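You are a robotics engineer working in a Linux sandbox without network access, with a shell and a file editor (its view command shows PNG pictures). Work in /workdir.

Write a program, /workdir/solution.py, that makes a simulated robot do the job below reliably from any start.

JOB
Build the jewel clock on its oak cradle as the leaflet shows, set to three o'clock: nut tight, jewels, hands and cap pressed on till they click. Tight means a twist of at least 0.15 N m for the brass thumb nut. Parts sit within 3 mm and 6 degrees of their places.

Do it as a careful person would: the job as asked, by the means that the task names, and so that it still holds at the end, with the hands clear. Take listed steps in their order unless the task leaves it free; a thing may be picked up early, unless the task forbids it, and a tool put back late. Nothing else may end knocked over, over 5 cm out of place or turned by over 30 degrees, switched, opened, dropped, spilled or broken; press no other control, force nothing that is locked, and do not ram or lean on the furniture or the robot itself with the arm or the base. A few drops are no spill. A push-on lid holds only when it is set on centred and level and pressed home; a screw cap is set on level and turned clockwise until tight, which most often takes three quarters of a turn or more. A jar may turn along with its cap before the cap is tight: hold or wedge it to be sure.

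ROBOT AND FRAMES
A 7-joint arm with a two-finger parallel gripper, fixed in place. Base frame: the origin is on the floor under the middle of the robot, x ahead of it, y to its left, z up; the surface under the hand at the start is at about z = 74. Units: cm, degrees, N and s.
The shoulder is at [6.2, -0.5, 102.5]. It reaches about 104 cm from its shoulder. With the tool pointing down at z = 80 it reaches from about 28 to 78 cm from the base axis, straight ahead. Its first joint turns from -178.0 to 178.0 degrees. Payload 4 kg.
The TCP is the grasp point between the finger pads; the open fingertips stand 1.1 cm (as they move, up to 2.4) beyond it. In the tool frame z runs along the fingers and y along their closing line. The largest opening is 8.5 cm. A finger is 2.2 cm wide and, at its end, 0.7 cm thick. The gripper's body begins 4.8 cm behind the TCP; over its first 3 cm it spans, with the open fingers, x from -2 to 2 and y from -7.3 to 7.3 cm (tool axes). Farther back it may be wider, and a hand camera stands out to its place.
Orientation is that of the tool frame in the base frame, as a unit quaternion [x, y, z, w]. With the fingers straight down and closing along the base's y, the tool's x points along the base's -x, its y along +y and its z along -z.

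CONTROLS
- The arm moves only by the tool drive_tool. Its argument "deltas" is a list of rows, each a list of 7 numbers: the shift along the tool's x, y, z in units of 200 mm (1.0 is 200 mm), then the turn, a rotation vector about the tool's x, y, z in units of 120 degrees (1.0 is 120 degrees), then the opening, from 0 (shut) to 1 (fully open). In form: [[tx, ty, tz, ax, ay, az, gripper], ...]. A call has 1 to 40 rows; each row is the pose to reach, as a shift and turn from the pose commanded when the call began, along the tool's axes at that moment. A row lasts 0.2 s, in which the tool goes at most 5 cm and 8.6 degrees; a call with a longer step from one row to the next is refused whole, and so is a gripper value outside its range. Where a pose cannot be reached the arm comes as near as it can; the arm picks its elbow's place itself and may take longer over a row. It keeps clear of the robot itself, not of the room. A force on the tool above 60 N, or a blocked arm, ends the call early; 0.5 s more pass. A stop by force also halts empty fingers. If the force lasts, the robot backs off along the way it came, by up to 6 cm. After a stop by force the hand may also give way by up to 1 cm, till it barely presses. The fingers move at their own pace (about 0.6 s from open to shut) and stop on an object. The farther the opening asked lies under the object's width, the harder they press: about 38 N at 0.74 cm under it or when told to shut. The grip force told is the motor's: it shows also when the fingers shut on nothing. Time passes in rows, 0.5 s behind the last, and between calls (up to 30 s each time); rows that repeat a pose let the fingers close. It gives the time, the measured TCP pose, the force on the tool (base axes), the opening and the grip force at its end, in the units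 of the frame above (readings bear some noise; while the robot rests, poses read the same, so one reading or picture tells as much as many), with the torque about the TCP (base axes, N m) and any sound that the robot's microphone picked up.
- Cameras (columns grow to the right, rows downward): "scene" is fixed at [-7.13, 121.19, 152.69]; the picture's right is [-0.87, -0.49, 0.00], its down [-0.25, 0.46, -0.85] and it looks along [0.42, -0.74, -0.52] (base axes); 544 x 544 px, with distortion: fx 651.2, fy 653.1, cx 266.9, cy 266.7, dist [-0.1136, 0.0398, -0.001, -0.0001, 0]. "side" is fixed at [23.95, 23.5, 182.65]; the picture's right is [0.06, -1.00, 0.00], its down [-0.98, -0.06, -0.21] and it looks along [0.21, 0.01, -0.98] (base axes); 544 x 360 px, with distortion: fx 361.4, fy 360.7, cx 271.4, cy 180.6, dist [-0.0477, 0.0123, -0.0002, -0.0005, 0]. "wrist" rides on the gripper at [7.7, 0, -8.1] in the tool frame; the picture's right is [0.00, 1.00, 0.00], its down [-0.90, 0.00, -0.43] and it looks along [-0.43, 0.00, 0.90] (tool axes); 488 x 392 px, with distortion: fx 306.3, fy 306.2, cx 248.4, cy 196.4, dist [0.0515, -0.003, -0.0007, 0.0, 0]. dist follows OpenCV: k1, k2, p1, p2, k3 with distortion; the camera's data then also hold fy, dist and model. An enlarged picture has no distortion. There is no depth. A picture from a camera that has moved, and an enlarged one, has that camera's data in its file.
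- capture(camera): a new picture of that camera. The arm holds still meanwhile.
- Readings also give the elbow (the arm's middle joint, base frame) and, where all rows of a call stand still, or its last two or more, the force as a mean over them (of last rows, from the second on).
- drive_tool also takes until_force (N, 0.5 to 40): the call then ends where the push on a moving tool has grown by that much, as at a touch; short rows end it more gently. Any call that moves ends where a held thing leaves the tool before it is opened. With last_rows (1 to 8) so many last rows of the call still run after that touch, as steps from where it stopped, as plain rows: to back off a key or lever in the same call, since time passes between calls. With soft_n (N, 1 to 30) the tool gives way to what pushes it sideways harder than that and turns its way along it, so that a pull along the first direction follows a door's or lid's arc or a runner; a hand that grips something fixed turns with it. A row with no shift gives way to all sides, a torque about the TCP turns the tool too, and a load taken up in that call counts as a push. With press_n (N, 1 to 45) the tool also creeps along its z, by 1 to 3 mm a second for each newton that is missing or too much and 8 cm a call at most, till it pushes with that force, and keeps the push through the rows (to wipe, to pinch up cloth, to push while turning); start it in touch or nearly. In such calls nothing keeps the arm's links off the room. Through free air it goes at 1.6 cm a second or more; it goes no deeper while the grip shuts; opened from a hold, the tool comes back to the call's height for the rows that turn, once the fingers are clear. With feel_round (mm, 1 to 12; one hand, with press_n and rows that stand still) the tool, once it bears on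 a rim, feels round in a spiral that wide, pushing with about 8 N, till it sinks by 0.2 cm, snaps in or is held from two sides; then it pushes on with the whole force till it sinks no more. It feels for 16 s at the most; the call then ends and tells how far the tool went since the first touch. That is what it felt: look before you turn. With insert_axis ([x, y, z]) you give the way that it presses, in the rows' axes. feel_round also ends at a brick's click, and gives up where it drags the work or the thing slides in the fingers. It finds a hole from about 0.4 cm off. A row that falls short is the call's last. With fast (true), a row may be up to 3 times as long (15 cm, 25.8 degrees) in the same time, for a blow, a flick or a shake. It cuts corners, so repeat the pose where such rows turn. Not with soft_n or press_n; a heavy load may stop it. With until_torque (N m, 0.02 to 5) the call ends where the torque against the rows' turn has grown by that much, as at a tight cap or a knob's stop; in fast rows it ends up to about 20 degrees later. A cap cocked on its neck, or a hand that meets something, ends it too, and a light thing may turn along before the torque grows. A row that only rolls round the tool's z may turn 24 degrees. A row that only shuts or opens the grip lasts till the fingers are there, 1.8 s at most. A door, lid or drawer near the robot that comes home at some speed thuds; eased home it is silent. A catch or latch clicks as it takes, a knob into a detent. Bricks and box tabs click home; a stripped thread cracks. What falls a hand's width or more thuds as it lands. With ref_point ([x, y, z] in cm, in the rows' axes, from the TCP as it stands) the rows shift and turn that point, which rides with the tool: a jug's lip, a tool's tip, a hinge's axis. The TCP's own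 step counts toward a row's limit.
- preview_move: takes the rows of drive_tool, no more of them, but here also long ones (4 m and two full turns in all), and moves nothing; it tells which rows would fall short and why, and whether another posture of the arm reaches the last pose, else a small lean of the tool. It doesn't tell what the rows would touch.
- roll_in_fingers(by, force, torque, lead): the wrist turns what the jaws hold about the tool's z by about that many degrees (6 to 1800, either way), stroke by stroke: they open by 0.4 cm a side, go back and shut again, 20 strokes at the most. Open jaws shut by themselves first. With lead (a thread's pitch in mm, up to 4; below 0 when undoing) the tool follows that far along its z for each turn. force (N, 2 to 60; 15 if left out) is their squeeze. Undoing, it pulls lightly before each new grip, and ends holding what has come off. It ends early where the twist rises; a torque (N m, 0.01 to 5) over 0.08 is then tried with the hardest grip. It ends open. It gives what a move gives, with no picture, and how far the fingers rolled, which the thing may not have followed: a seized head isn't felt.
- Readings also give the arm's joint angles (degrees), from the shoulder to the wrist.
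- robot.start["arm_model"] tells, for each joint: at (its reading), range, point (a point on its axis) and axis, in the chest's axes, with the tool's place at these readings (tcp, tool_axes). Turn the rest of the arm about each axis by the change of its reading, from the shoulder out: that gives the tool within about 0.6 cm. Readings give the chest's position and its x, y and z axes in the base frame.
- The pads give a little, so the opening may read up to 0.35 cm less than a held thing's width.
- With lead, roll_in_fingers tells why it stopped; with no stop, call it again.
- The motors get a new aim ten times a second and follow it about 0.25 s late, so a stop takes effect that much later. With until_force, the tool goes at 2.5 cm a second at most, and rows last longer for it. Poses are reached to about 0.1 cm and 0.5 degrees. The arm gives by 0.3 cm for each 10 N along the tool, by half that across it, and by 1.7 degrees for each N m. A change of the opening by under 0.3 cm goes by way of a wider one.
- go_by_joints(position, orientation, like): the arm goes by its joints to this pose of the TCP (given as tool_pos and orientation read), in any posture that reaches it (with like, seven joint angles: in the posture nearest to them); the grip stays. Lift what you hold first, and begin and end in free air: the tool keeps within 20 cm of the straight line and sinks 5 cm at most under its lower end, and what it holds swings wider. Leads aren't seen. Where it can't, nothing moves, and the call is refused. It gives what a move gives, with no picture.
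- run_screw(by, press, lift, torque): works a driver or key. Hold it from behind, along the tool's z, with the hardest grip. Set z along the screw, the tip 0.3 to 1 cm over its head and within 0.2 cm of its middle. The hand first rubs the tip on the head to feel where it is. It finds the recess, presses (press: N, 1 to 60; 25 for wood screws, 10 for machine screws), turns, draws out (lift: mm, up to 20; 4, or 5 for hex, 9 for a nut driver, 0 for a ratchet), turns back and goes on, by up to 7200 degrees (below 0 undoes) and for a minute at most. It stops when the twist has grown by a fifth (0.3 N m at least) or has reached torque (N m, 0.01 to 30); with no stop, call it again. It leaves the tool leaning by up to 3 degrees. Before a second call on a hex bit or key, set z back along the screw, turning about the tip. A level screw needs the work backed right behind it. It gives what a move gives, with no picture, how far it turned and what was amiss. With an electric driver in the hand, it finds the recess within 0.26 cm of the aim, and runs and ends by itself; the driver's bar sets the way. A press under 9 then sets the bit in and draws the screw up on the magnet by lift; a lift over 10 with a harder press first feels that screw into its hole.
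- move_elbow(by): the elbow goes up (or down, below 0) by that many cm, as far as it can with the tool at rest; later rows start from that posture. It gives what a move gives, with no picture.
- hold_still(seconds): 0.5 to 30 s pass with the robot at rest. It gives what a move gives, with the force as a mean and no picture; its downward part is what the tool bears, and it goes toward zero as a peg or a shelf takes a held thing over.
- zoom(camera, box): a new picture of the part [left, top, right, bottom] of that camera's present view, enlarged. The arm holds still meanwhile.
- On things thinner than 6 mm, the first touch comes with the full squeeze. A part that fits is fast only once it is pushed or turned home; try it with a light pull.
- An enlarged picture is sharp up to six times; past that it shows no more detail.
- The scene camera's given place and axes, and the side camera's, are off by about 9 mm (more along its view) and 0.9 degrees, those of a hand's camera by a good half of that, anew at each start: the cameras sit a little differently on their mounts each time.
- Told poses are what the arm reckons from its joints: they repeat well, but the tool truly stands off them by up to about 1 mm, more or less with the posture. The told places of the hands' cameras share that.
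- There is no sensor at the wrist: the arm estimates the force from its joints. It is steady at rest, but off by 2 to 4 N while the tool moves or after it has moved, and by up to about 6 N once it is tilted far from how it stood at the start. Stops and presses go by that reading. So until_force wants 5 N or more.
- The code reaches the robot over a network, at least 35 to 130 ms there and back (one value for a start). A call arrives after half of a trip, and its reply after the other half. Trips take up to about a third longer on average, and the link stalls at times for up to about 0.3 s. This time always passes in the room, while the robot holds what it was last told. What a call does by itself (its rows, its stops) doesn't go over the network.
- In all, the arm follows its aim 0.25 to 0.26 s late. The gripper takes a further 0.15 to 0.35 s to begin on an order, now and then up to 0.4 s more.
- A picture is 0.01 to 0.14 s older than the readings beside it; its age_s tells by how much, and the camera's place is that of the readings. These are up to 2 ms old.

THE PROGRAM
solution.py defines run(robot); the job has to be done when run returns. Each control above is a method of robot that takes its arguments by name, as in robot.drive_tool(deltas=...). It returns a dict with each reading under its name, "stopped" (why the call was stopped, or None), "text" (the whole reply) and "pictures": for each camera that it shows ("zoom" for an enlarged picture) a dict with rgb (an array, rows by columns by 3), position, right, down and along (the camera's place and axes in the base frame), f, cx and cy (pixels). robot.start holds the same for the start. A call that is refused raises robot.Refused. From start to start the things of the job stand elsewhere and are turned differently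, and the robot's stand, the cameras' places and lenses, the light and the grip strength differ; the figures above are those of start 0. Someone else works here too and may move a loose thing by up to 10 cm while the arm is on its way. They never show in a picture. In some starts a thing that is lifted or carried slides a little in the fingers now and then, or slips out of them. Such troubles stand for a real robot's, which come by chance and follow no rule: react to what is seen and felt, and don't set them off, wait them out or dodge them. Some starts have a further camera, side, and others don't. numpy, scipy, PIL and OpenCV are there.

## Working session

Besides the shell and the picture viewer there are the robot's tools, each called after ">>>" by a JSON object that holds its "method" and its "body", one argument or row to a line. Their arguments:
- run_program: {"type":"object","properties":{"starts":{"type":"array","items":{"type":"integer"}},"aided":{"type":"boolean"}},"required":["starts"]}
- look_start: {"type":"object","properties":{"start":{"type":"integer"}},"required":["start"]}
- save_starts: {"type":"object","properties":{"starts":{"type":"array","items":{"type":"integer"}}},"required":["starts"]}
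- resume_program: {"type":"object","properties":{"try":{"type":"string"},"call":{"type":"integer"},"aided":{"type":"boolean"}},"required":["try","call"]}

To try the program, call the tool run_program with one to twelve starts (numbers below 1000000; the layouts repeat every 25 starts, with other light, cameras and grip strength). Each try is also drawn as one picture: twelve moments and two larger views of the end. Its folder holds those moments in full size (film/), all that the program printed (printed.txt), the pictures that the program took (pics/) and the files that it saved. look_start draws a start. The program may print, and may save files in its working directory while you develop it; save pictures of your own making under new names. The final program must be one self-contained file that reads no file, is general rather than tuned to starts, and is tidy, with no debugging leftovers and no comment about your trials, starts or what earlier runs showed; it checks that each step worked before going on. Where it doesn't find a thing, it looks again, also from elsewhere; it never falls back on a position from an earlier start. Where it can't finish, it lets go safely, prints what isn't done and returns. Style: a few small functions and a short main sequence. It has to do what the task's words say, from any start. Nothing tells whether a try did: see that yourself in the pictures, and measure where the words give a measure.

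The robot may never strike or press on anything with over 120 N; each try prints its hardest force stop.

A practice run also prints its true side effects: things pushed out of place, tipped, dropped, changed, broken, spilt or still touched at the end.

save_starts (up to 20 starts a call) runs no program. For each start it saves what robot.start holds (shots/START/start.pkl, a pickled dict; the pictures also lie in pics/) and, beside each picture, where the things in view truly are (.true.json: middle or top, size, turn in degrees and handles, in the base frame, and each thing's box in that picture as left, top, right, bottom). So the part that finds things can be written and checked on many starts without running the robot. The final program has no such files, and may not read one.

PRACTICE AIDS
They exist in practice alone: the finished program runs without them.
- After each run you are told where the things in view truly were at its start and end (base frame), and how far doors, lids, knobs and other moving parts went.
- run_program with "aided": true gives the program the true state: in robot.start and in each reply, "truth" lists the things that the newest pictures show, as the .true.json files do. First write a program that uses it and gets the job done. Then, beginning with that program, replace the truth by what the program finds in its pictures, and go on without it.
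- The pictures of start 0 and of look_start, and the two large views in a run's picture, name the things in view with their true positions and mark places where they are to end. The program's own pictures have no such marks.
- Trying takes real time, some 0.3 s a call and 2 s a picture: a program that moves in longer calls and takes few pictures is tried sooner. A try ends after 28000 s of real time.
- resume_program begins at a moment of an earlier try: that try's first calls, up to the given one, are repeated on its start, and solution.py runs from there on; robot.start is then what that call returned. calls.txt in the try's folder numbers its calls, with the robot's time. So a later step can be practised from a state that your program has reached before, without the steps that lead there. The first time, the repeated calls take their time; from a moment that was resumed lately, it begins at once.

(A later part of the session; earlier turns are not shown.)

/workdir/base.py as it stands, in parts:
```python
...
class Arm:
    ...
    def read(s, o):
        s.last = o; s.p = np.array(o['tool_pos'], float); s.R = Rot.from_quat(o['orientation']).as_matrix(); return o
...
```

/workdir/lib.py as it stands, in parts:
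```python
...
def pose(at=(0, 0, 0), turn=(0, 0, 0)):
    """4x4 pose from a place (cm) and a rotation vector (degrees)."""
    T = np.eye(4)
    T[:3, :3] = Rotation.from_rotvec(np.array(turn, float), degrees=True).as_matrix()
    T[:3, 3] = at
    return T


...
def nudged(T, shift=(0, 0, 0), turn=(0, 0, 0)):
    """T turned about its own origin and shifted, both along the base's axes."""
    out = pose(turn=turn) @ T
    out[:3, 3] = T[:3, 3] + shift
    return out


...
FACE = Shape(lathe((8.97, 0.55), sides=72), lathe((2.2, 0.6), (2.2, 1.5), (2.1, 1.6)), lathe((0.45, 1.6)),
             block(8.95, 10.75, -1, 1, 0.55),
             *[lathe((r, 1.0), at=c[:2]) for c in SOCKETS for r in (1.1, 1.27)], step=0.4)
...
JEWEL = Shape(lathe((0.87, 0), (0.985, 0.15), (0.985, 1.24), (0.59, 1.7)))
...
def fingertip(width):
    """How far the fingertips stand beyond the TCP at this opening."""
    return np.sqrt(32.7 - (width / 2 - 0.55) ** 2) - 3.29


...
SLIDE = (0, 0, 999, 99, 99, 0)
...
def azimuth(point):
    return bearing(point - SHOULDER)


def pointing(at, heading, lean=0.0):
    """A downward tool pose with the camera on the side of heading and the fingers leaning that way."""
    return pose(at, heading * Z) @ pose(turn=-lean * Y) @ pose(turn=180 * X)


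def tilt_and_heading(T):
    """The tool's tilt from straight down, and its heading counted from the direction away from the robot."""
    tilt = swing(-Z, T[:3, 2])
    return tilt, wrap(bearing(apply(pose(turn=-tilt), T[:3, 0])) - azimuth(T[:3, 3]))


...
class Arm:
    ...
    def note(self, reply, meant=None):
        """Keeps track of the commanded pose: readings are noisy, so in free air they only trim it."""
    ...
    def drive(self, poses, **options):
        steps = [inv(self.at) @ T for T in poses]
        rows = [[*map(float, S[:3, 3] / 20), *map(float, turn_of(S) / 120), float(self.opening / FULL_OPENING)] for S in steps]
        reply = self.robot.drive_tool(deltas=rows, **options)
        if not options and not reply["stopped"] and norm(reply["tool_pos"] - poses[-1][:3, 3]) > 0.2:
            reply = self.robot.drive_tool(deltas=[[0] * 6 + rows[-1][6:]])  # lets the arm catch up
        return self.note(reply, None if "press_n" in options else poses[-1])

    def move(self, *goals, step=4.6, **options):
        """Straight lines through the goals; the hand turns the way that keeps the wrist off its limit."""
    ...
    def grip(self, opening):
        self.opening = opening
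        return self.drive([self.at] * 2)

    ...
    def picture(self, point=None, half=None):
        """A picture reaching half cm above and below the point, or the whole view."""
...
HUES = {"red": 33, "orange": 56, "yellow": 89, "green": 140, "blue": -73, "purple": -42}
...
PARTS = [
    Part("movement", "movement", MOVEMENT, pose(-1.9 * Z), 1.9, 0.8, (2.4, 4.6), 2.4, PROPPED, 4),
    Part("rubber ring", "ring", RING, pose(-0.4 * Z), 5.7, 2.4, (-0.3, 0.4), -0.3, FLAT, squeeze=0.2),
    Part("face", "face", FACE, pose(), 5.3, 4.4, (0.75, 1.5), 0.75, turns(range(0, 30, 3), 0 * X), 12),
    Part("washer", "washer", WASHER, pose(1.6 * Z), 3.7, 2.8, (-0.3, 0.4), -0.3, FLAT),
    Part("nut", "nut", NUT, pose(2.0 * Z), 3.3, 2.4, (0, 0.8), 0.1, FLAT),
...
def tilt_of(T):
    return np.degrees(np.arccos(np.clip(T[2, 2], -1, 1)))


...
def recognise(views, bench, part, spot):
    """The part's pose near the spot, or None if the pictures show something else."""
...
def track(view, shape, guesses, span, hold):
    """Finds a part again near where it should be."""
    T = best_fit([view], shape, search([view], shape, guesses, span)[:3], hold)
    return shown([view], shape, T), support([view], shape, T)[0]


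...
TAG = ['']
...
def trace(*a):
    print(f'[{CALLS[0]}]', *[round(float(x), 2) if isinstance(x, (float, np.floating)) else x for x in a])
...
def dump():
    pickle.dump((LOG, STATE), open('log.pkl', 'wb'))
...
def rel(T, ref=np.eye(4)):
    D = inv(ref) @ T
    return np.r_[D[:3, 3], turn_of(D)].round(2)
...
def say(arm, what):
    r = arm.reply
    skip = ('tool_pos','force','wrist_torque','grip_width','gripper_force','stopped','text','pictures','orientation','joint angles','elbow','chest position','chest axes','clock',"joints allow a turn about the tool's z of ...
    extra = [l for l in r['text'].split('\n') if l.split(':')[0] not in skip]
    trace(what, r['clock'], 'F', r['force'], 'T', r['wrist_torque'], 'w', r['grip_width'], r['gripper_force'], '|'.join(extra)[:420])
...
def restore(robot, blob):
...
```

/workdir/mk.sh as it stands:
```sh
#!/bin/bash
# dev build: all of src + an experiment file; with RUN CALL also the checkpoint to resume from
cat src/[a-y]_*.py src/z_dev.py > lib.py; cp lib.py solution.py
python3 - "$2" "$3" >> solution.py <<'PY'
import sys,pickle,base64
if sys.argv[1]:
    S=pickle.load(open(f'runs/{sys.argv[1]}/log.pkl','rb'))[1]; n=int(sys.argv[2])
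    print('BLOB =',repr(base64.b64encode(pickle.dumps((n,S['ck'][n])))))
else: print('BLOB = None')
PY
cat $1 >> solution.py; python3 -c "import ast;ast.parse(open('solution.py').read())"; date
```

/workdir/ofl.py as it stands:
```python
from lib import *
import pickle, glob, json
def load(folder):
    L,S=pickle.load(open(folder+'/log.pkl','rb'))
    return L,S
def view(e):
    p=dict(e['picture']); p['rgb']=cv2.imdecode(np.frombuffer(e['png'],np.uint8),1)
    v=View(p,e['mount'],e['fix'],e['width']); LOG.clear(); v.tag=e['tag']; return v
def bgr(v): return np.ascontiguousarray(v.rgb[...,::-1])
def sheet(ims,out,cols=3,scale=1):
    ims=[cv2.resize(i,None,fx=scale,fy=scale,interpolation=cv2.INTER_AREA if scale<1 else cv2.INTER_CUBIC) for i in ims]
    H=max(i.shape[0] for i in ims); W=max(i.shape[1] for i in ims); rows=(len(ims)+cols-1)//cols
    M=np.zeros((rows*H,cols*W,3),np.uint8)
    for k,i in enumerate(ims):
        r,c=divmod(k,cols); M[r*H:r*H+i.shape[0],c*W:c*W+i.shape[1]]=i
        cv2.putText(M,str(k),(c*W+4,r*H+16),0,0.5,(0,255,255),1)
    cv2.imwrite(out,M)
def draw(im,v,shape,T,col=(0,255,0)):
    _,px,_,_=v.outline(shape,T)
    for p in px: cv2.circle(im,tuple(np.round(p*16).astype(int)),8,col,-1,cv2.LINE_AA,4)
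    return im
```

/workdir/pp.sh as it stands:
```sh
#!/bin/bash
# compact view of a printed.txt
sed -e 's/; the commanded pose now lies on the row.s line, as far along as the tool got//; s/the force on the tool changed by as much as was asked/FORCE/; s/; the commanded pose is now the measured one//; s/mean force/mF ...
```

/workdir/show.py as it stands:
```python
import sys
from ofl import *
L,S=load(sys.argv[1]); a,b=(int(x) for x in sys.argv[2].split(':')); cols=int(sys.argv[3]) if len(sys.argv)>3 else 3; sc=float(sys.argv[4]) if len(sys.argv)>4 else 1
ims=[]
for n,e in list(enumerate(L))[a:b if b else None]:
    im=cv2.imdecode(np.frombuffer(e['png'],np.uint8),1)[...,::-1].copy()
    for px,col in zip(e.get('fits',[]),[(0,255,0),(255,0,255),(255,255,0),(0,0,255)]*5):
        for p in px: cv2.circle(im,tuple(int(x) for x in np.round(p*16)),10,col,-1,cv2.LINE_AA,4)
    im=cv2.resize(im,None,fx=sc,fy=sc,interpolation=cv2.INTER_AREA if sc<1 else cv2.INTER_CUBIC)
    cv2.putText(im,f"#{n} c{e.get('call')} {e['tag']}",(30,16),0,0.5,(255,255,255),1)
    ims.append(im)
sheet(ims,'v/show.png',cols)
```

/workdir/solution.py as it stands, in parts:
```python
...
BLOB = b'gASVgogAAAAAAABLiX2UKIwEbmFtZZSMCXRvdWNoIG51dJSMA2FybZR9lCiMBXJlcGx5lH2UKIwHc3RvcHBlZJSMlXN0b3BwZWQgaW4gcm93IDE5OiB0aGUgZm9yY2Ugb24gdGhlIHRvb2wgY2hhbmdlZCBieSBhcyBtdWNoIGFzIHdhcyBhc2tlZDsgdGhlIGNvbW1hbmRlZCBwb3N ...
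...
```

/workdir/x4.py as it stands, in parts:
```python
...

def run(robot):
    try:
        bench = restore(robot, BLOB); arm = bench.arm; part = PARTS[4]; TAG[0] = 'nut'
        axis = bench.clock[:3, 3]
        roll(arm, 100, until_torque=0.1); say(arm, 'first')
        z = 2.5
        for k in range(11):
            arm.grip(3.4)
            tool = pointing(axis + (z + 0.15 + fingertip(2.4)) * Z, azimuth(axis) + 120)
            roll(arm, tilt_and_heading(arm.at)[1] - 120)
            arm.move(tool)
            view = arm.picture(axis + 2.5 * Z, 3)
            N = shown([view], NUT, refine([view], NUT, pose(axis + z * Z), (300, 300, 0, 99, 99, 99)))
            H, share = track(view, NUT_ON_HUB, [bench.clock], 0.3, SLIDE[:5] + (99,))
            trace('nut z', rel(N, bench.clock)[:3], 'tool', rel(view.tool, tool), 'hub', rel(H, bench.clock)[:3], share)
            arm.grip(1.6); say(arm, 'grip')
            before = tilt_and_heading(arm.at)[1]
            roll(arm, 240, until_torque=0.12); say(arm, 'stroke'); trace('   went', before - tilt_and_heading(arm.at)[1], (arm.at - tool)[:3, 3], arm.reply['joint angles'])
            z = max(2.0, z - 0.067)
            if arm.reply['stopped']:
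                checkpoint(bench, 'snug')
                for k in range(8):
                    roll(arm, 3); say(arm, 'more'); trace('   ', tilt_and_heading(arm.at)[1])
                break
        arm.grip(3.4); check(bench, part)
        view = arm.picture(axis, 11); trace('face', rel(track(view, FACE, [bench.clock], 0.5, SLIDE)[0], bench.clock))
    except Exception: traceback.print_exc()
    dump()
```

>>> {"method": "resume_program", "body": {
  "try": "014_start0",
  "call": 137
}}

```text
start 0: the program ran to its end; ended at 328 s after 83 calls; force stops 0; side effects: none; picture: runs/015_start0/film.png
truly, at the start (base frame, cm): black clock movement middle [47.7, 58.7, 78.5], turned -95.0 degrees; red rubber ring middle [43.0, 44.0, 76.1], turned -90.0 degrees; cream clock face middle [62.9, 42.0, 75.7], turned 9.0 degrees; silver washer middle [43.0, 50.0, 76.1], turned -90.0 degrees; brass thumb nut middle [37.1, 55.9, 74.4], turned -55.0 degrees; red jewel middle [63.4, -15.9, 75.7], turned -130.0 degrees; orange jewel middle [47.7, -8.4, 75.7], turned -103.0 degrees; yellow jewel middle [37.0, 27.2, 74.8], turned -175.0 degrees; green jewel middle [69.9, -13.3, 75.7], turned -29.0 degrees; blue jewel middle [59.5, -15.9, 75.7], turned 106.0 degrees; purple jewel middle [41.3, 28.2, 75.7], turned -153.0 degrees; red jewel middle [55.0, -17.2, 75.7], turned 173.0 degrees; orange jewel middle [48.3, 0.4, 75.7], turned -13.0 degrees; yellow jewel middle [35.7, 16.4, 74.8], turned 34.0 degrees; green jewel middle [35.5, 22.2, 74.8], turned -125.0 degrees; blue jewel middle [35.8, -1.5, 74.8], turned 3.0 degrees
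truly, at the end (base frame, cm): black clock movement middle [55.3, 19.5, 79.2], turned -91.0 degrees; red rubber ring middle [54.5, 19.6, 77.3], turned -116.0 degrees; cream clock face middle [55.4, 19.6, 78.3], turned -91.0 degrees; silver washer middle [54.5, 19.6, 79.3], turned -136.0 degrees; brass thumb nut middle [54.5, 19.5, 79.9], turned -58.0 degrees; red jewel middle [63.4, -15.9, 75.7], turned -130.0 degrees; orange jewel middle [47.7, -8.4, 75.7], turned -103.0 degrees; yellow jewel middle [37.0, 27.2, 74.8], turned -175.0 degrees; green jewel middle [69.9, -13.3, 75.7], turned -29.0 degrees; blue jewel middle [59.5, -15.9, 75.7], turned 106.0 degrees; purple jewel middle [41.3, 28.2, 75.7], turned -153.0 degrees; red jewel middle [55.0, -17.2, 75.7], turned 173.0 degrees; orange jewel middle [48.3, 0.4, 75.7], turned -13.0 degrees; yellow jewel middle [35.7, 16.4, 74.8], turned 34.0 degrees; green jewel middle [35.5, 22.2, 74.8], turned -125.0 degrees; blue jewel middle [35.8, -1.5, 74.8], turned 3.0 degrees
t 239.98 [ 0.02  0.05 -0.  ] [53.8, 54.8, 59.6, 89.2, -50.5, 66.2, -81.0]
[184] nut z [0.   0.   2.02] tool [-0.    0.09  0.05 -0.1  -0.1   0.05] hub [0.06 0.11 0.  ] 0.57
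[185] grip 275.9 F [1.3, 1.4, -0.4] T [-0.25, 0.1, -0.16] w 2.24 22.3 mean force: [0.54, 0.64, -0.27]
[186] stroke 279.8 F [-0.1, -0.1, -0.5] T [0.22, -0.05, -0.07] w 2.24 22.6 
[186]    went 240.02 [ 0.02  0.02 -0.04] [56.0, 58.0, 65.8, 89.7, -55.7, 69.9, -77.8]
[190] nut z [0.   0.   2.04] tool [ 0.01  0.02 -0.02 -0.19  0.17  0.28] hub [0.03 0.06 0.  ] 0.56
[191] grip 288.4 F [0.0, 1.1, -0.9] T [-0.03, 0.09, -0.07] w 2.35 37.1 mean force: [0.12, 0.32, -0.37]
[192] stroke 292.2 F [0.1, -2.2, -0.6] T [0.02, 0.33, -0.26] w 2.35 36.8 
[192]    went 240.0 [-0.03  0.02  0.02] [55.5, 57.0, 64.1, 89.6, -54.2, 68.9, -78.7]
[196] nut z [0.   0.   1.97] tool [ 0.07  0.04 -0.04  0.31  0.13 -0.07] hub [-0.02  0.18  0.  ] 0.58
[197] grip 299.9 F [0.6, -0.8, -1.8] T [0.24, 0.12, -0.2] w 2.4 36.7 mean force: [0.92, -0.8, -1.59]
[198] stroke 303.6 F [-3.2, -0.5, 0.3] T [0.09, -0.29, -0.06] w 2.4 37.3 
[198]    went 239.98 [-0.04  0.04  0.03] [53.9, 54.8, 59.5, 89.3, -50.2, 66.0, -81.3]
[202] nut z [0.   0.   1.96] tool [-0.01  0.1   0.03  0.14  0.02  0.2 ] hub [-0.04  0.13  0.  ] 0.53
[203] grip 311.6 F [0.7, -0.7, -1.6] T [0.26, 0.22, 0.12] w 2.24 22.7 mean force: [0.05, -0.55, -1.56]
[204] stroke 312.8 F [1.0, 0.1, -1.9] T [-0.07, 0.29, -0.1] w 2.24 23.2 stopped in row 2: the torque grew by the amount asked; the commanded pose is now the measured one
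[204]    went 24.23 [-0.06 -0.11 -0.01] [-0.2, 49.7, -39.3, 86.7, 35.1, 56.7, 68.6]
[204] == checkpoint snug 312.8 [-0.2, 49.7, -39.3, 86.7, 35.1, 56.7, 68.6]
[205] more 313.7 F [1.2, -1.3, -0.5] T [0.32, 0.22, 0.13] w 2.24 22.3 
[205]     93.36
[206] more 314.5 F [1.2, -0.6, -0.9] T [0.19, 0.21, 0.05] w 2.24 22.9 
[206]     90.28
[207] more 315.2 F [-0.1, 1.7, -2.0] T [-0.22, 0.07, 0.18] w 2.24 22.6 
[207]     87.27
[208] more 316.0 F [0.7, 0.6, 0.2] T [-0.09, 0.17, 0.23] w 2.24 22.4 
[208]     84.28
[209] more 316.9 F [-0.4, -0.4, -1.1] T [0.06, -0.05, 0.23] w 2.24 22.6 
[209]     81.31
[210] more 317.6 F [1.0, 0.6, -0.9] T [-0.04, 0.2, 0.23] w 2.24 22.7 
[210]     78.31
[211] more 318.4 F [1.6, 1.3, -1.6] T [-0.12, 0.26, 0.29] w 2.27 23.4 
[211]     75.35
[212] more 319.2 F [0.4, -1.0, -0.9] T [0.29, 0.14, 0.29] w 2.27 23.5 
[212]     72.35
[219] seated [-0.05  0.09  0.05 -0.    0.    5.26] z 2.05 0.52
[220] face [-0.04  0.15  0.   -0.    0.   -0.86]
```

```bash
cd /workdir && ./pp.sh 015_start0 'more|^\[[0-9]+\] +[0-9.]+$' 200 | head -48; python3 - <<'E'
from ofl import *
L,S=load('runs/015_start0')
print(len(L))
E
python3 show.py runs/015_start0 0:12 4 0.8
```

```text
[138] first 184.7 F [0.7, 0.0, -2.2] T [-0.05, 0.08, -0.13] w 2.35 37.3 
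[142] nut z [0. 0 2.43] tool [-0.02 0.07 0.05 -0.11 0.2 0.01] hub [0.03 0.1 0] 0.43
[143] grip 192.2 F [-0.6, 1.4, -0.9] T [-0.16, -0.16, 0.05] w 2.4 36.6 mF: [0.32, 0.45, -0.8]
[144] stroke 196.1 F [-2.4, 1.1, 1.1] T [0.0, 0.15, -0.13] w 2.35 37.2 
[144] went 240.01 [0.02 0.02 -0.04] [55.5, 56.8, 64.4, 89.0, -53.7, 69.5, -79.0]
[148] nut z [0. 0 2.45] tool [-0.01 0.13 -0.02 0.3 0.06 -0.02] hub [0.02 0.08 0] 0.44
[149] grip 204.2 F [1.5, -0.1, 0.4] T [0.15, 0.24, -0.18] w 2.24 22.8 mF: [1.15, -0.16, 0.51]
[150] stroke 208.0 F [-0.4, 0.4, -1.2] T [-0.11, -0.1, -0.14] w 2.24 22.4 
[150] went 240.04 [0.04 0.05 0.03] [54.1, 54.3, 59.9, 89.5, -50.3, 66.1, -81.4]
[154] nut z [0. 0 2.3] tool [0.02 0.05 0.02 0.08 0.07 0.05] hub [0.02 0.03 0] 0.45
[155] grip 215.9 F [1.8, 0.1, -1.7] T [0.19, 0.2, -0.08] w 2.35 37.5 mF: [1.52, 0.29, -1.79]
[156] stroke 219.7 F [0.8, 1.1, 0.5] T [-0.13, 0.25, -0.15] w 2.35 36.8 
[156] went 239.97 [0 0.01 -0.02] [55.6, 56.9, 64.5, 89.4, -53.9, 69.2, -78.7]
[160] nut z [0 0 2.25] tool [0 0.06 -0.02 0.07 0.22 0.21] hub [0.03 0.05 0] 0.47
[161] grip 227.2 F [3.5, 0.9, 0.9] T [0.1, 0.5, -0.21] w 2.4 37.7 mF: [3.01, 1.14, 0.89]
[162] stroke 231.3 F [1.4, 0.8, -1.9] T [0.13, 0.32, -0.09] w 2.4 37.3 
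[162] went 239.99 [0.02 0.01 0.01] [54.5, 55.3, 61.4, 89.4, -51.7, 67.2, -80.2]
[166] nut z [0. 0 2.24] tool [-0.02 0.07 0.03 -0.12 -0.2 0.11] hub [0.04 0.11 0] 0.45
[167] grip 239.5 F [0.9, 0.4, -2.7] T [0.13, 0.28, -0.06] w 2.24 22.8 mF: [0.99, 0.16, -2.28]
[168] stroke 243.4 F [0.3, 0.8, -1.0] T [0.1, 0.04, -0.12] w 2.24 22.6 
[168] went 239.99 [0.02 0.01 -0.02] [55.1, 56.0, 62.7, 89.6, -52.7, 67.7, -79.6]
[172] nut z [0. 0 2.16] tool [-0.01 0.02 -0.06 0 -0.22 -0.3] hub [0.05 0.06 0] 0.51
[173] grip 251.4 F [0.2, -0.3, -0.8] T [0.38, 0.06, -0.06] w 2.35 37.2 mF: [0.42, 0.22, -0.67]
[174] stroke 255.2 F [0.7, 0.9, -2.3] T [-0.08, -0.01, -0.14] w 2.35 36.6 
[174] went 240.0 [-0.01 0 0.03] [56.5, 58.8, 67.3, 89.2, -56.2, 71.3, -77.5]
[178] nut z [0. 0 2.13] tool [0 0.11 0.01 0.19 0.11 0.05] hub [0.03 0.08 0] 0.47
[179] grip 263.1 F [-0.2, 0.5, 0.1] T [-0.03, 0.04, -0.25] w 2.4 37.1 mF: [-0.18, 0.64, -0.13]
[180] stroke 267.6 F [-1.1, -0.1, -1.2] T [-0.03, 0.07, 0.08] w 2.4 37.3 
[180] went 239.98 [0.02 0.05 0] [53.8, 54.8, 59.6, 89.2, -50.5, 66.2, -81.0]
[184] nut z [0. 0 2.02] tool [0 0.09 0.05 -0.1 -0.1 0.05] hub [0.06 0.11 0] 0.57
[185] grip 275.9 F [1.3, 1.4, -0.4] T [-0.25, 0.1, -0.16] w 2.24 22.3 mF: [0.54, 0.64, -0.27]
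[186] stroke 279.8 F [-0.1, -0.1, -0.5] T [0.22, -0.05, -0.07] w 2.24 22.6 
[186] went 240.02 [0.02 0.02 -0.04] [56.0, 58.0, 65.8, 89.7, -55.7, 69.9, -77.8]
[190] nut z [0. 0 2.04] tool [0.01 0.02 -0.02 -0.19 0.17 0.28] hub [0.03 0.06 0] 0.56
[191] grip 288.4 F [0.0, 1.1, -0.9] T [-0.03, 0.09, -0.07] w 2.35 37.1 mF: [0.12, 0.32, -0.37]
[192] stroke 292.2 F [0.1, -2.2, -0.6] T [0.02, 0.33, -0.26] w 2.35 36.8 
[192] went 240.0 [-0.03 0.02 0.02] [55.5, 57.0, 64.1, 89.6, -54.2, 68.9, -78.7]
[196] nut z [0. 0 1.97] tool [0.07 0.04 -0.04 0.31 0.13 -0.07] hub [-0.02 0.18 0] 0.58
[197] grip 299.9 F [0.6, -0.8, -1.8] T [0.24, 0.12, -0.2] w 2.4 36.7 mF: [0.92, -0.8, -1.59]
[198] stroke 303.6 F [-3.2, -0.5, 0.3] T [0.09, -0.29, -0.06] w 2.4 37.3 
[198] went 239.98 [-0.04 0.04 0.03] [53.9, 54.8, 59.5, 89.3, -50.2, 66.0, -81.3]
[202] nut z [0. 0 1.96] tool [-0.01 0.1 0.03 0.14 0.02 0.2] hub [-0.04 0.13 0] 0.53
[203] grip 311.6 F [0.7, -0.7, -1.6] T [0.26, 0.22, 0.12] w 2.24 22.7 mF: [0.05, -0.55, -1.56]
[204] stroke 312.8 F [1.0, 0.1, -1.9] T [-0.07, 0.29, -0.1] w 2.24 23.2 stopped in row 2: the torque grew by the amount asked
[204] went 24.23 [-0.06 -0.11 -0.01] [-0.2, 49.7, -39.3, 86.7, 35.1, 56.7, 68.6]
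[204] == checkpoint snug 312.8 [-0.2, 49.7, -39.3, 86.7, 35.1, 56.7, 68.6]
[219] seated [-0.05 0.09 0.05 0 0 5.26] z 2.05 0.52
[220] face [-0.04 0.15 0 0 0 -0.86]
14
```

View /workdir/v/show.png

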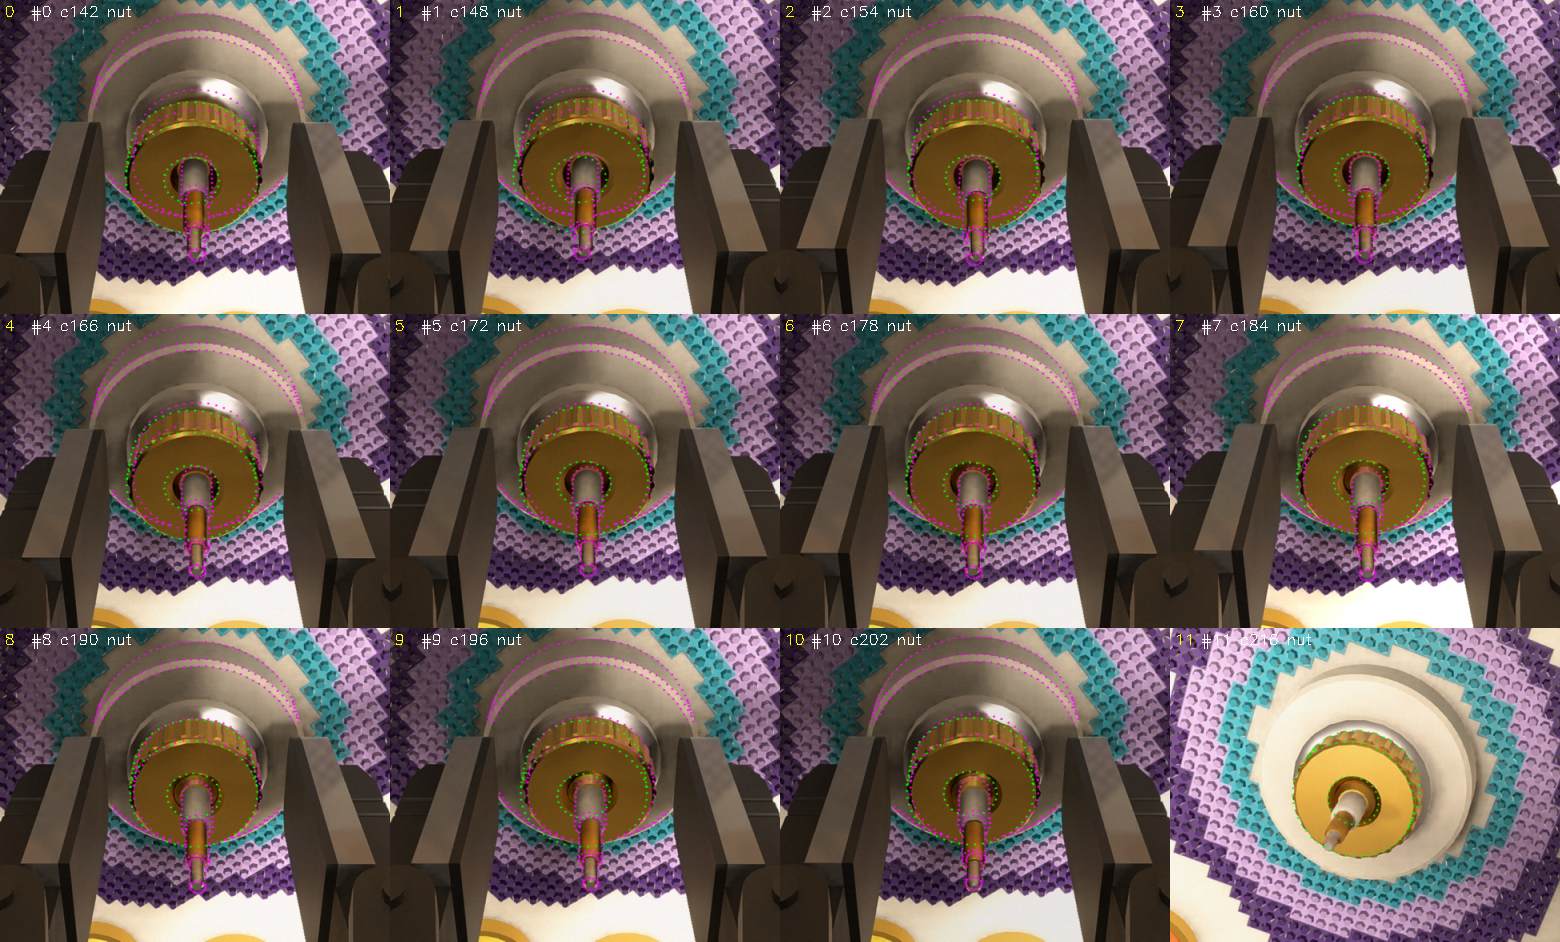

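```bash
cd /workdir && ./pp.sh 014_start10 'checkpoint|above|calibr' 230 | awk '/recognise hour/{f=1} f' | head -44
python3 - <<'E'
s=open('/workdir/x4.py').read()
s=s[:s.index('def run(robot)')]+'''
def run(robot):
    try:
        bench = restore(robot, BLOB); arm = bench.arm; part = PARTS[4]; TAG[0] = 'nut'
        axis = bench.clock[:3, 3]
        def face():
            view = arm.picture(); return rel(track(view, FACE, [nudged(bench.clock, turn=a * Z) for a in range(-14, 3, 2)], 0.6, SLIDE)[0], bench.clock)[[0, 1, 5]]
        for goal in (0.2, 0.3, 0.4, 0.55, 0.8):
            arm.grip(3.4)
            arm.move(pointing(axis + (2.15 + fingertip(2.4)) * Z, azimuth(axis) + 40))
            arm.grip(0); arm.note(arm.robot.hold_still(seconds=1)); say(arm, 'grip'); t0 = arm.reply['wrist_torque'][2]
            before = tilt_and_heading(arm.at)[1]
            arm.drive([arm.at @ pose(turn=k * 1.5 * Z) for k in range(1, 41)], until_torque=goal); say(arm, f'slow {goal}'); trace('   went', before - tilt_and_heading(arm.at)[1], face())
            if not arm.reply['stopped']: break
        arm.grip(3.4)
    except Exception: traceback.print_exc()
    dump()
'''
open('/workdir/x5.py','w').write(s)
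E
./mk.sh x5.py 015_start0 204
```

```text
[245] recognise hour hand 0.8 True [3.16 -27.84 -2.58 -0.45 -0.1 -21.96]
[245] hold 1.18 [0.61 367.04 0] [0 0 2.65 179.66 11.05 0]
[250] down [-0.07 0.07 0.08 0.14 -0.14 0.05] [-0.03 0.01 0 0 0 -0.14] dz -0.2
[251] grip 1.58 23.1
[254] in hand 0.56 [-0.01 -0.03 0 -0.02 0 -0.53] free 0.71 [-0.13 -0.04 0.16 3.36 2.95 0.1]
[254] mark 0.32 [0.11 -0.02 0 0. 0 0] dz 0.22
[256] in 374.6 F [-2.7, 1.1, 1.8] T [-0.28, -0.26, 0.05] w 1.58 23.3 stopped in row 15: FORCE
[257] in depth [0 0.04 0.35 -0.18 0]
[257] in hand 0.57 [-0.08 -0.01 0 0. 0 0.45] free 0.6 [-0.2 0 0.15 2.79 -4.56 1.01]
[258] press 12 377.6 F [-2.6, 0.8, 1.0] T [-0.25, -0.32, -0.02] w 1.55 23.0 stopped in row 11: FORCE
[259] pressed depth [-0.01 0.09 0.35 0.07 0.08]
[259] in hand 0.58 [-0.1 -0.01 0 0.01 0 0.89] free 0.62 [-0.17 -0.01 0.21 1.54 1.69 0.93]
[260] press 20 381.5 F [-1.8, 1.0, 0.2] T [-0.27, -0.25, 0.07] w 1.55 22.5 stopped in row 16: FORCE
[261] pressed depth [0.01 0.08 0.24 0.42 0.11]
[261] in hand 0.56 [-0.13 -0.01 0 0.01 0.03 2.28] free 0.59 [-0.19 0 0.13 0.9 0.67 2.22]
[262] press 30 385.4 F [-5.4, -4.1, 21.0] T [-0.18, -0.18, 0.06] w 1.55 22.6 
[263] pressed depth [0.02 0.14 0.2 0.38 0.15]
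[263] in hand 0.59 [-0.15 -0.01 0 0.01 0.03 2.51] free 0.61 [-0.21 -0.02 0.03 1.87 -3.78 3.24]
[264] open 387.4 F [-1.9, 0.0, 0.0] T [0.08, -0.25, -0.08] w 2.87 0.0 mF: [-1.75, 0.13, 0.49]
[270] seated [-0.04 0.18 0.26 0 0 -4.06] z 3.16 0.73
[274] recognise minute hand 0.87 True [-0.25 -36.52 -2.55 -0.56 -0.05 -32.06]
[274] hold 0.58 [0.02 362.1 0] [0 0 2.65 179.97 3.3 0]
[279] down [-0.05 0.02 0.01 0.06 -0.07 0.21] [-0.04 -0.03 0 0 0. -0.08] dz -0.22
[280] grip 1.58 22.9
[283] in hand 0.31 [-0.84 0.08 0 0.01 0 3.19] free 0.4 [0.29 -0.19 0.21 2.55 8.96 -6.8]
[283] mark 0.43 [0.13 -0.03 0 0. 0 0] dz 0.19
[285] in 415.2 F [-2.5, -0.5, 2.9] T [-0.07, -0.26, -0.13] w 0.76 0.0 stopped in row 11: FORCE
[286] in depth [0. -0.02 0.1 -0.1 -0.02]
[286] in hand 0.35 [-0.32 0.35 0 0. 0 3.09] free 0.36 [0.03 0.11 -0.24 -13.59 -5.18 5.39]
[287] press 12 418.2 F [-2.4, -0.1, 1.9] T [-0.12, -0.3, -0.06] w 0.76 0.0 stopped in row 11: FORCE
[288] pressed depth [0.01 -0.03 0.1 -0.11 0.01]
[288] in hand 0.34 [-0.75 -0.13 0 0.01 0.01 9.13] free 0.36 [-0.13 0.12 -0.07 -15.29 -2.71 4.6]
[289] press 20 422.2 F [-2.2, 0.1, 1.8] T [-0.17, -0.21, 0.03] w 0.76 0.1 stopped in row 16: FORCE
[290] pressed depth [0.01 -0.04 0.11 -0.11 0.03]
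[290] in hand 0.38 [-0.27 0.3 0 0.01 0 3.65] free 0.39 [-0.18 0.13 0 -17.76 -3.92 4.35]
[291] press 30 426.1 F [-5.8, -3.9, 22.0] T [-0.29, -0.11, -0.04] w 0.76 0.0 
[292] pressed depth [0.07 -0.05 0.06 -0.21 -0.36]
[292] in hand 0.32 [-0.28 -0.01 0 0.01 0.01 8.] free 0.37 [-0.27 0.13 -0.17 3.24 11.44 6.63]
[293] open 428.5 F [-2.2, 1.4, 0.4] T [-0.32, -0.27, -0.04] w 2.87 0.1 mF: [-2.14, 1.57, 0.41]
[299] seated [0.13 0.04 -0.63 0 0 0.69] z 3.17 0.49
[304] recognise cap 0.8 True [10.47 -32.23 -2.53 -0.01 -0.14 11.24]
[304] hold 2.25 [1.05 334.15 15.] [0.14 -0.07 2.77 170.78 -39.19 22.48]
[310] down [0.02 0.01 0.08 -0.07 -0.06 0.05] [-0.01 0 0. 0 0 -4.32] dz 0.06
[311] grip 1.32 21.5
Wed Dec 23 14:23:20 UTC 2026
```

>>> {"method": "resume_program", "body": {
  "try": "015_start0",
  "call": 204
}}

```text
start 0: the program ran to its end; ended at 371 s after 31 calls; force stops 0; side effects: none; picture: runs/016_start0/film.png
truly, at the start (base frame, cm): black clock movement middle [47.7, 58.7, 78.5], turned -95.0 degrees; red rubber ring middle [43.0, 44.0, 76.1], turned -90.0 degrees; cream clock face middle [62.9, 42.0, 75.7], turned 9.0 degrees; silver washer middle [43.0, 50.0, 76.1], turned -90.0 degrees; brass thumb nut middle [37.1, 55.9, 74.4], turned -55.0 degrees; red jewel middle [63.4, -15.9, 75.7], turned -130.0 degrees; orange jewel middle [47.7, -8.4, 75.7], turned -103.0 degrees; yellow jewel middle [37.0, 27.2, 74.8], turned -175.0 degrees; green jewel middle [69.9, -13.3, 75.7], turned -29.0 degrees; blue jewel middle [59.5, -15.9, 75.7], turned 106.0 degrees; purple jewel middle [41.3, 28.2, 75.7], turned -153.0 degrees; red jewel middle [55.0, -17.2, 75.7], turned 173.0 degrees; orange jewel middle [48.3, 0.4, 75.7], turned -13.0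 degrees; yellow jewel middle [35.7, 16.4, 74.8], turned 34.0 degrees; green jewel middle [35.5, 22.2, 74.8], turned -125.0 degrees; blue jewel middle [35.8, -1.5, 74.8], turned 3.0 degrees
truly, at the end (base frame, cm): black clock movement middle [55.4, 19.5, 79.2], turned -91.0 degrees; cream clock face middle [55.4, 19.6, 78.3], turned -91.0 degrees; silver washer middle [54.5, 19.6, 79.3], turned -136.0 degrees; brass thumb nut middle [54.5, 19.5, 79.9], turned -78.0 degrees; red jewel middle [63.4, -15.9, 75.7], turned -130.0 degrees; orange jewel middle [47.7, -8.4, 75.7], turned -103.0 degrees; yellow jewel middle [37.0, 27.2, 74.8], turned -175.0 degrees; green jewel middle [69.9, -13.3, 75.7], turned -29.0 degrees; blue jewel middle [59.5, -15.9, 75.7], turned 106.0 degrees; purple jewel middle [41.3, 28.2, 75.7], turned -153.0 degrees; red jewel middle [55.0, -17.2, 75.7], turned 173.0 degrees; orange jewel middle [48.3, 0.4, 75.7], turned -13.0 degrees; yellow jewel middle [35.7, 16.4, 74.8], turned 34.0 degrees; green jewel middle [35.5, 22.2, 74.8], turned -125.0 degrees; blue jewel middle [35.8, -1.5, 74.8], turned 3.0 degrees; purple jewel middle [55.0, 5.8, 75.7], turned -92.0 degrees
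[208] grip 319.2 F [0.7, 0.9, -0.9] T [0.01, 0.23, -0.07] w 2.35 37.5 mean force: [0.51, 0.98, -1.39]
[209] slow 0.2 322.2 F [0.3, 0.1, -0.6] T [0.1, 0.05, -0.03] w 2.32 37.6 stopped in row 8: the torque grew by the amount asked; the commanded pose is now the measured one
[210]    went 9.55 [-0.03  0.09 -0.77]
[214] grip 328.5 F [-2.0, 1.9, -2.4] T [0.22, -0.05, -0.07] w 2.24 37.8 mean force: [-0.83, 2.88, -2.73]
[215] slow 0.3 331.2 F [1.1, -0.2, 0.2] T [0.26, 0.22, -0.1] w 2.24 37.9 stopped in row 6: the torque grew by the amount asked; the commanded pose is now the measured one
[216]    went 6.88 [ 0.03  0.05 -0.46]
[220] grip 336.7 F [-0.5, -1.0, -0.9] T [0.14, 0.09, -0.17] w 2.27 37.9 mean force: [-0.5, -1.08, -0.77]
[221] slow 0.4 342.3 F [-0.2, -1.0, -0.3] T [0.09, -0.01, -0.01] w 2.24 37.4 stopped in row 17: the torque grew by the amount asked; the commanded pose is now the measured one
[222]    went 22.52 [-0.02  0.11 -0.91]
[226] grip 348.1 F [-1.6, -0.7, 0.1] T [0.13, -0.12, -0.21] w 2.4 38.1 mean force: [-1.96, 0.01, -0.49]
[227] slow 0.55 354.8 F [-0.1, -0.3, -0.8] T [0.11, 0.11, 0.12] w 2.27 37.9 stopped in row 23: the torque grew by the amount asked; the commanded pose is now the measured one
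[228]    went 30.3 [ 0.    0.07 -0.93]
[232] grip 360.9 F [-2.3, 0.1, 0.3] T [0.31, -0.12, -0.02] w 2.4 37.5 mean force: [-1.69, 0.34, 0.37]
[233] slow 0.8 369.8 F [0.6, 1.0, -0.1] T [-0.21, 0.15, -0.05] w 2.35 38.0 
[234]    went 59.58 [-0.02  0.04 -0.93]
```

```bash
cd /workdir
cat t7.py | head -50; grep -n "heard" runs/014_start10/printed.txt | cut -c1-40,90-200
```

```text
from ofl import *
import sys,time
from multiprocessing import Pool
def turned(yaws,*tilts): return [pose(turn=y*Z)@pose(turn=t) for t in tilts for y in yaws]
UP=[np.eye(4)]
TUMBLED=UP+turned([0],180*X)+turned(range(0,360,15),90*Y)
def hyp(kind,cradle):
    if kind in HUES: return [JEWEL],TUMBLED,1.3,1
    if kind=='cap': return [CAP],TUMBLED,1.3,1
    if kind in('ring','washer','nut'): return [dict(ring=RING,washer=WASHER,nut=NUT)[kind]],UP+turned(range(0,180,15),90*Y),1.3,1
    if kind=='hand': return [HOUR,MINUTE],turned(range(0,360,6),0*X,-16*Y,90*X,-90*X),3.5,1
    if kind=='face': return [FACE],turned(range(0,30,3),0*X),2.5,12
    if kind=='movement': return [MOVEMENT],[pose(turn=t)@T for T in turned(range(0,90,6),0*X) for t in (0*X,15*X,-15*X,15*Y,-15*Y)],2.2,4
def job(s):
    L,S=load(f'runs/012_start{s}'); cradle=S['cradle']; out=[]; ims=[]
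    truth=json.load(open(f'shots/{s%25}/pics/000_scene.true.json'))['things']
    for kind,p,n in S['spots']:
        if kind not in sys.argv[1].split(',') and not (kind in HUES and 'jewel' in sys.argv[1]): continue
        vs=[view(L[n]),view(L[n+1])]; t0=time.time()
        shapes,rots,span,sym=hyp(kind,cradle); res=[]
        for shape in shapes:
            G=[]
            for R in rots:
                T=cradle@R; T[:3,3]=0
                c=apply(T,shape.corners); mid=apply(T,[0,0,shape.corners[:,2].max()/2 if kind!='movement' else 1])
                G.append(nudged(T,[p[0]-mid[0],p[1]-mid[1],cradle[2,3]-2.8-c[:,2].min()]))
            c=search(vs,shape,G,span,1.4 if kind in('ring','washer') else 0.9)
            F=[refine(vs,shape,T) for T in c[:6]]
            if sym>1:
                T=max(F,key=lambda T:support(vs,shape,T)[1]); F=[refine(vs,shape,T@pose(turn=360*k/sym*Z)) for k in range(sym)]
            res+=[(support(vs,shape,T),shape,T) for T in F]
        res.sort(key=lambda r:-r[0][1]); (sh,ev),shape,T=res[0]
        other=[r[0][1] for r in res if r[1] is not shape or norm(swing(r[2][:3,2],T[:3,2]))>25 or (kind in('face','movement','hand') and norm(swing(r[2][:3,0],T[:3,0]))>20)]
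        mid=apply(T,[{'movement':0.8,'face':0.9}.get(kind,0),0,shape.corners[:,2].max()/2])
        t=min(truth,key=lambda t:norm(np.array(t['centre'])-mid)); err=mid-t['centre']
        tilt=norm(swing(Z,T[:3,2])) if T[2,2]>-0.9999 else 180
        out.append(f"{s} {kind}{'H' if shape is HOUR else 'M' if shape is MINUTE else ''} sh {sh:.2f} ev {ev:.0f} vs {max(other+[0]):.0f} tilt {tilt:.0f} low {apply(T,shape.corners)[:,2].min():.2f} "+(f"true {t['tilt']} err {err.round(2)} dyaw {wrap(bearing(T[:3,0])-t['yaw']-90):.0f}" if norm(err)<2 else '')+f" {time.time()-t0:.1f}s")
        ims.append(draw(bgr(vs[0]),vs[0],shape,T))
    return out,ims
if __name__=='__main__':
    cv2.setNumThreads(1)
    R=Pool(2).map(job,(26,27,28,29,30,31,32,33,34,36))
    open('v/out.txt','w').write('\n'.join(l for o,_ in R for l in o)+'\n')
    sheet([i for _,ims in R for i in ims],'v/a.png',int(sys.argv[2]),float(sys.argv[3]))
89:[163] in 258.7 F [-1.7, -0.1, 1.6] T ped in row 6: the force on the tool changed by as much as was asked; the commanded pose now lies on the row's l
113:[195] in 295.2 F [0.0, -0.5, 2.7] T pped in row 6: the force on the tool changed by as much as was asked; the commanded pose now lies on the row's 
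126:[203] open 307.7 F [0.6, -1.6, 1.4] 27, -1.32, 1.26]|heard: pop
137:[226] in 332.9 F [0.4, 0.2, 1.1] T [ed in row 5: the force on the tool changed by as much as was asked; the commanded pose now lies on the row's li
213:[318] press 12 457.8 F [-0.5, -1.3, p|stopped in row 10: the force on the tool changed by as much as was asked; the commanded pose now lies on the 
```

```bash
cd /workdir && python3 - <<'E'
from ofl import *
L,S=load('runs/014_start10')
print([(n,e['call'],e['tag'][:6]) for n,e in enumerate(L) if e['call'] in (41,44,48,64,65,68,71,75,77,279,283,286,297,299,328,330)])
L2,S2=load('runs/012_start26'); print(S2.keys(), len(L2))
idx=[n for n,e in enumerate(L) if e['call'] in (40,44,48,64,68,71,77,279,283,286,299,330)]
ims=[]
for n in idx:
    e=L[n]; im=cv2.imdecode(np.frombuffer(e['png'],np.uint8),1)[...,::-1].copy(); cv2.putText(im,f"#{n} c{e.get('call')} {e['tag']}",(30,16),0,0.5,(255,255,255),1); ims.append(im)
sheet(ims,'v/show.png',4,0.8)
E
```

```text
[(18, 44, 'moveme'), (19, 48, 'moveme'), (25, 64, 'rubber'), (26, 68, 'rubber'), (27, 71, 'rubber'), (28, 75, 'rubber'), (29, 77, 'rubber'), (102, 279, 'minute'), (103, 283, 'minute'), (104, 286, 'minute'), (108, 297, 'minute'), (109, 299, 'minute'), (119, 328, 'cap'), (120, 330, 'cap')]
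dict_keys(['calls', 'cradle', 'spots']) 54
```

View /workdir/v/show.png

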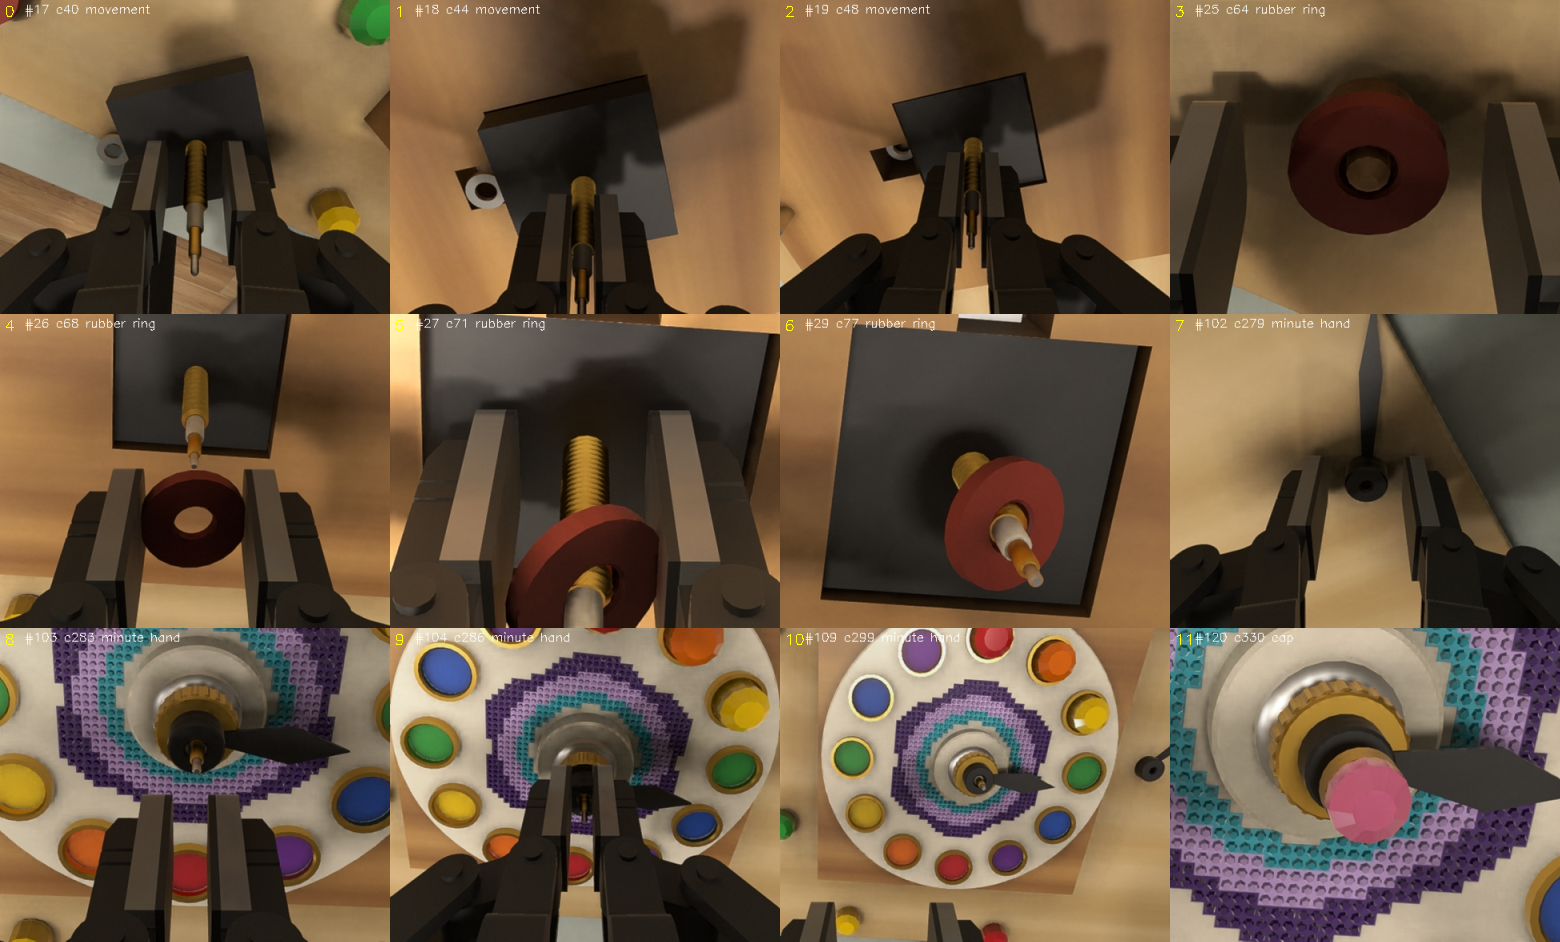

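```bash
cd /workdir && cat > t8.py <<'E'
# per-ring calibration of the round models from stereo close-ups (level parts at known heights)
from ofl import *
import sys, types
from multiprocessing import Pool
KIND=sys.argv[1]
part=[p for p in PARTS if p.kind==KIND or p.name==KIND][0]
def inst(s):
    L,S=load(f'runs/012_start{s}'); b=types.SimpleNamespace(cradle=S['cradle']); out=[]
    for kind,p,n in S['spots']:
        if kind==part.kind or (part.shape is JEWEL and kind in HUES):
            vs=[view(L[n]),view(L[n+1])]; p=np.array(p,float).copy(); p[2]=b.cradle[2,3]-1.9
            T=recognise(vs,b,part,p)
            if T is not None and tilt_of(T)<0.1: out.append((s,[n,n+1],T))
    return out
if __name__=='__main__':
    import lib; lib.trace=lambda *a:None
    cv2.setNumThreads(1)
    R=sum(Pool(2).map(inst,(26,27,28,29,30,31,32,33,34,36)),[])
    pickle.dump(R,open(f'v/inst_{KIND}.pkl','wb')); print(KIND,len(R))
E
for k in ring washer nut cap red "hour hand" "minute hand" face movement; do timeout 560 python3 t8.py "$k"; done 2>&1 | tail -12
```

```text
ring 10
washer 10
nut 8
cap 10
red 108
hour hand 8
minute hand 8
face 10
movement 4
```

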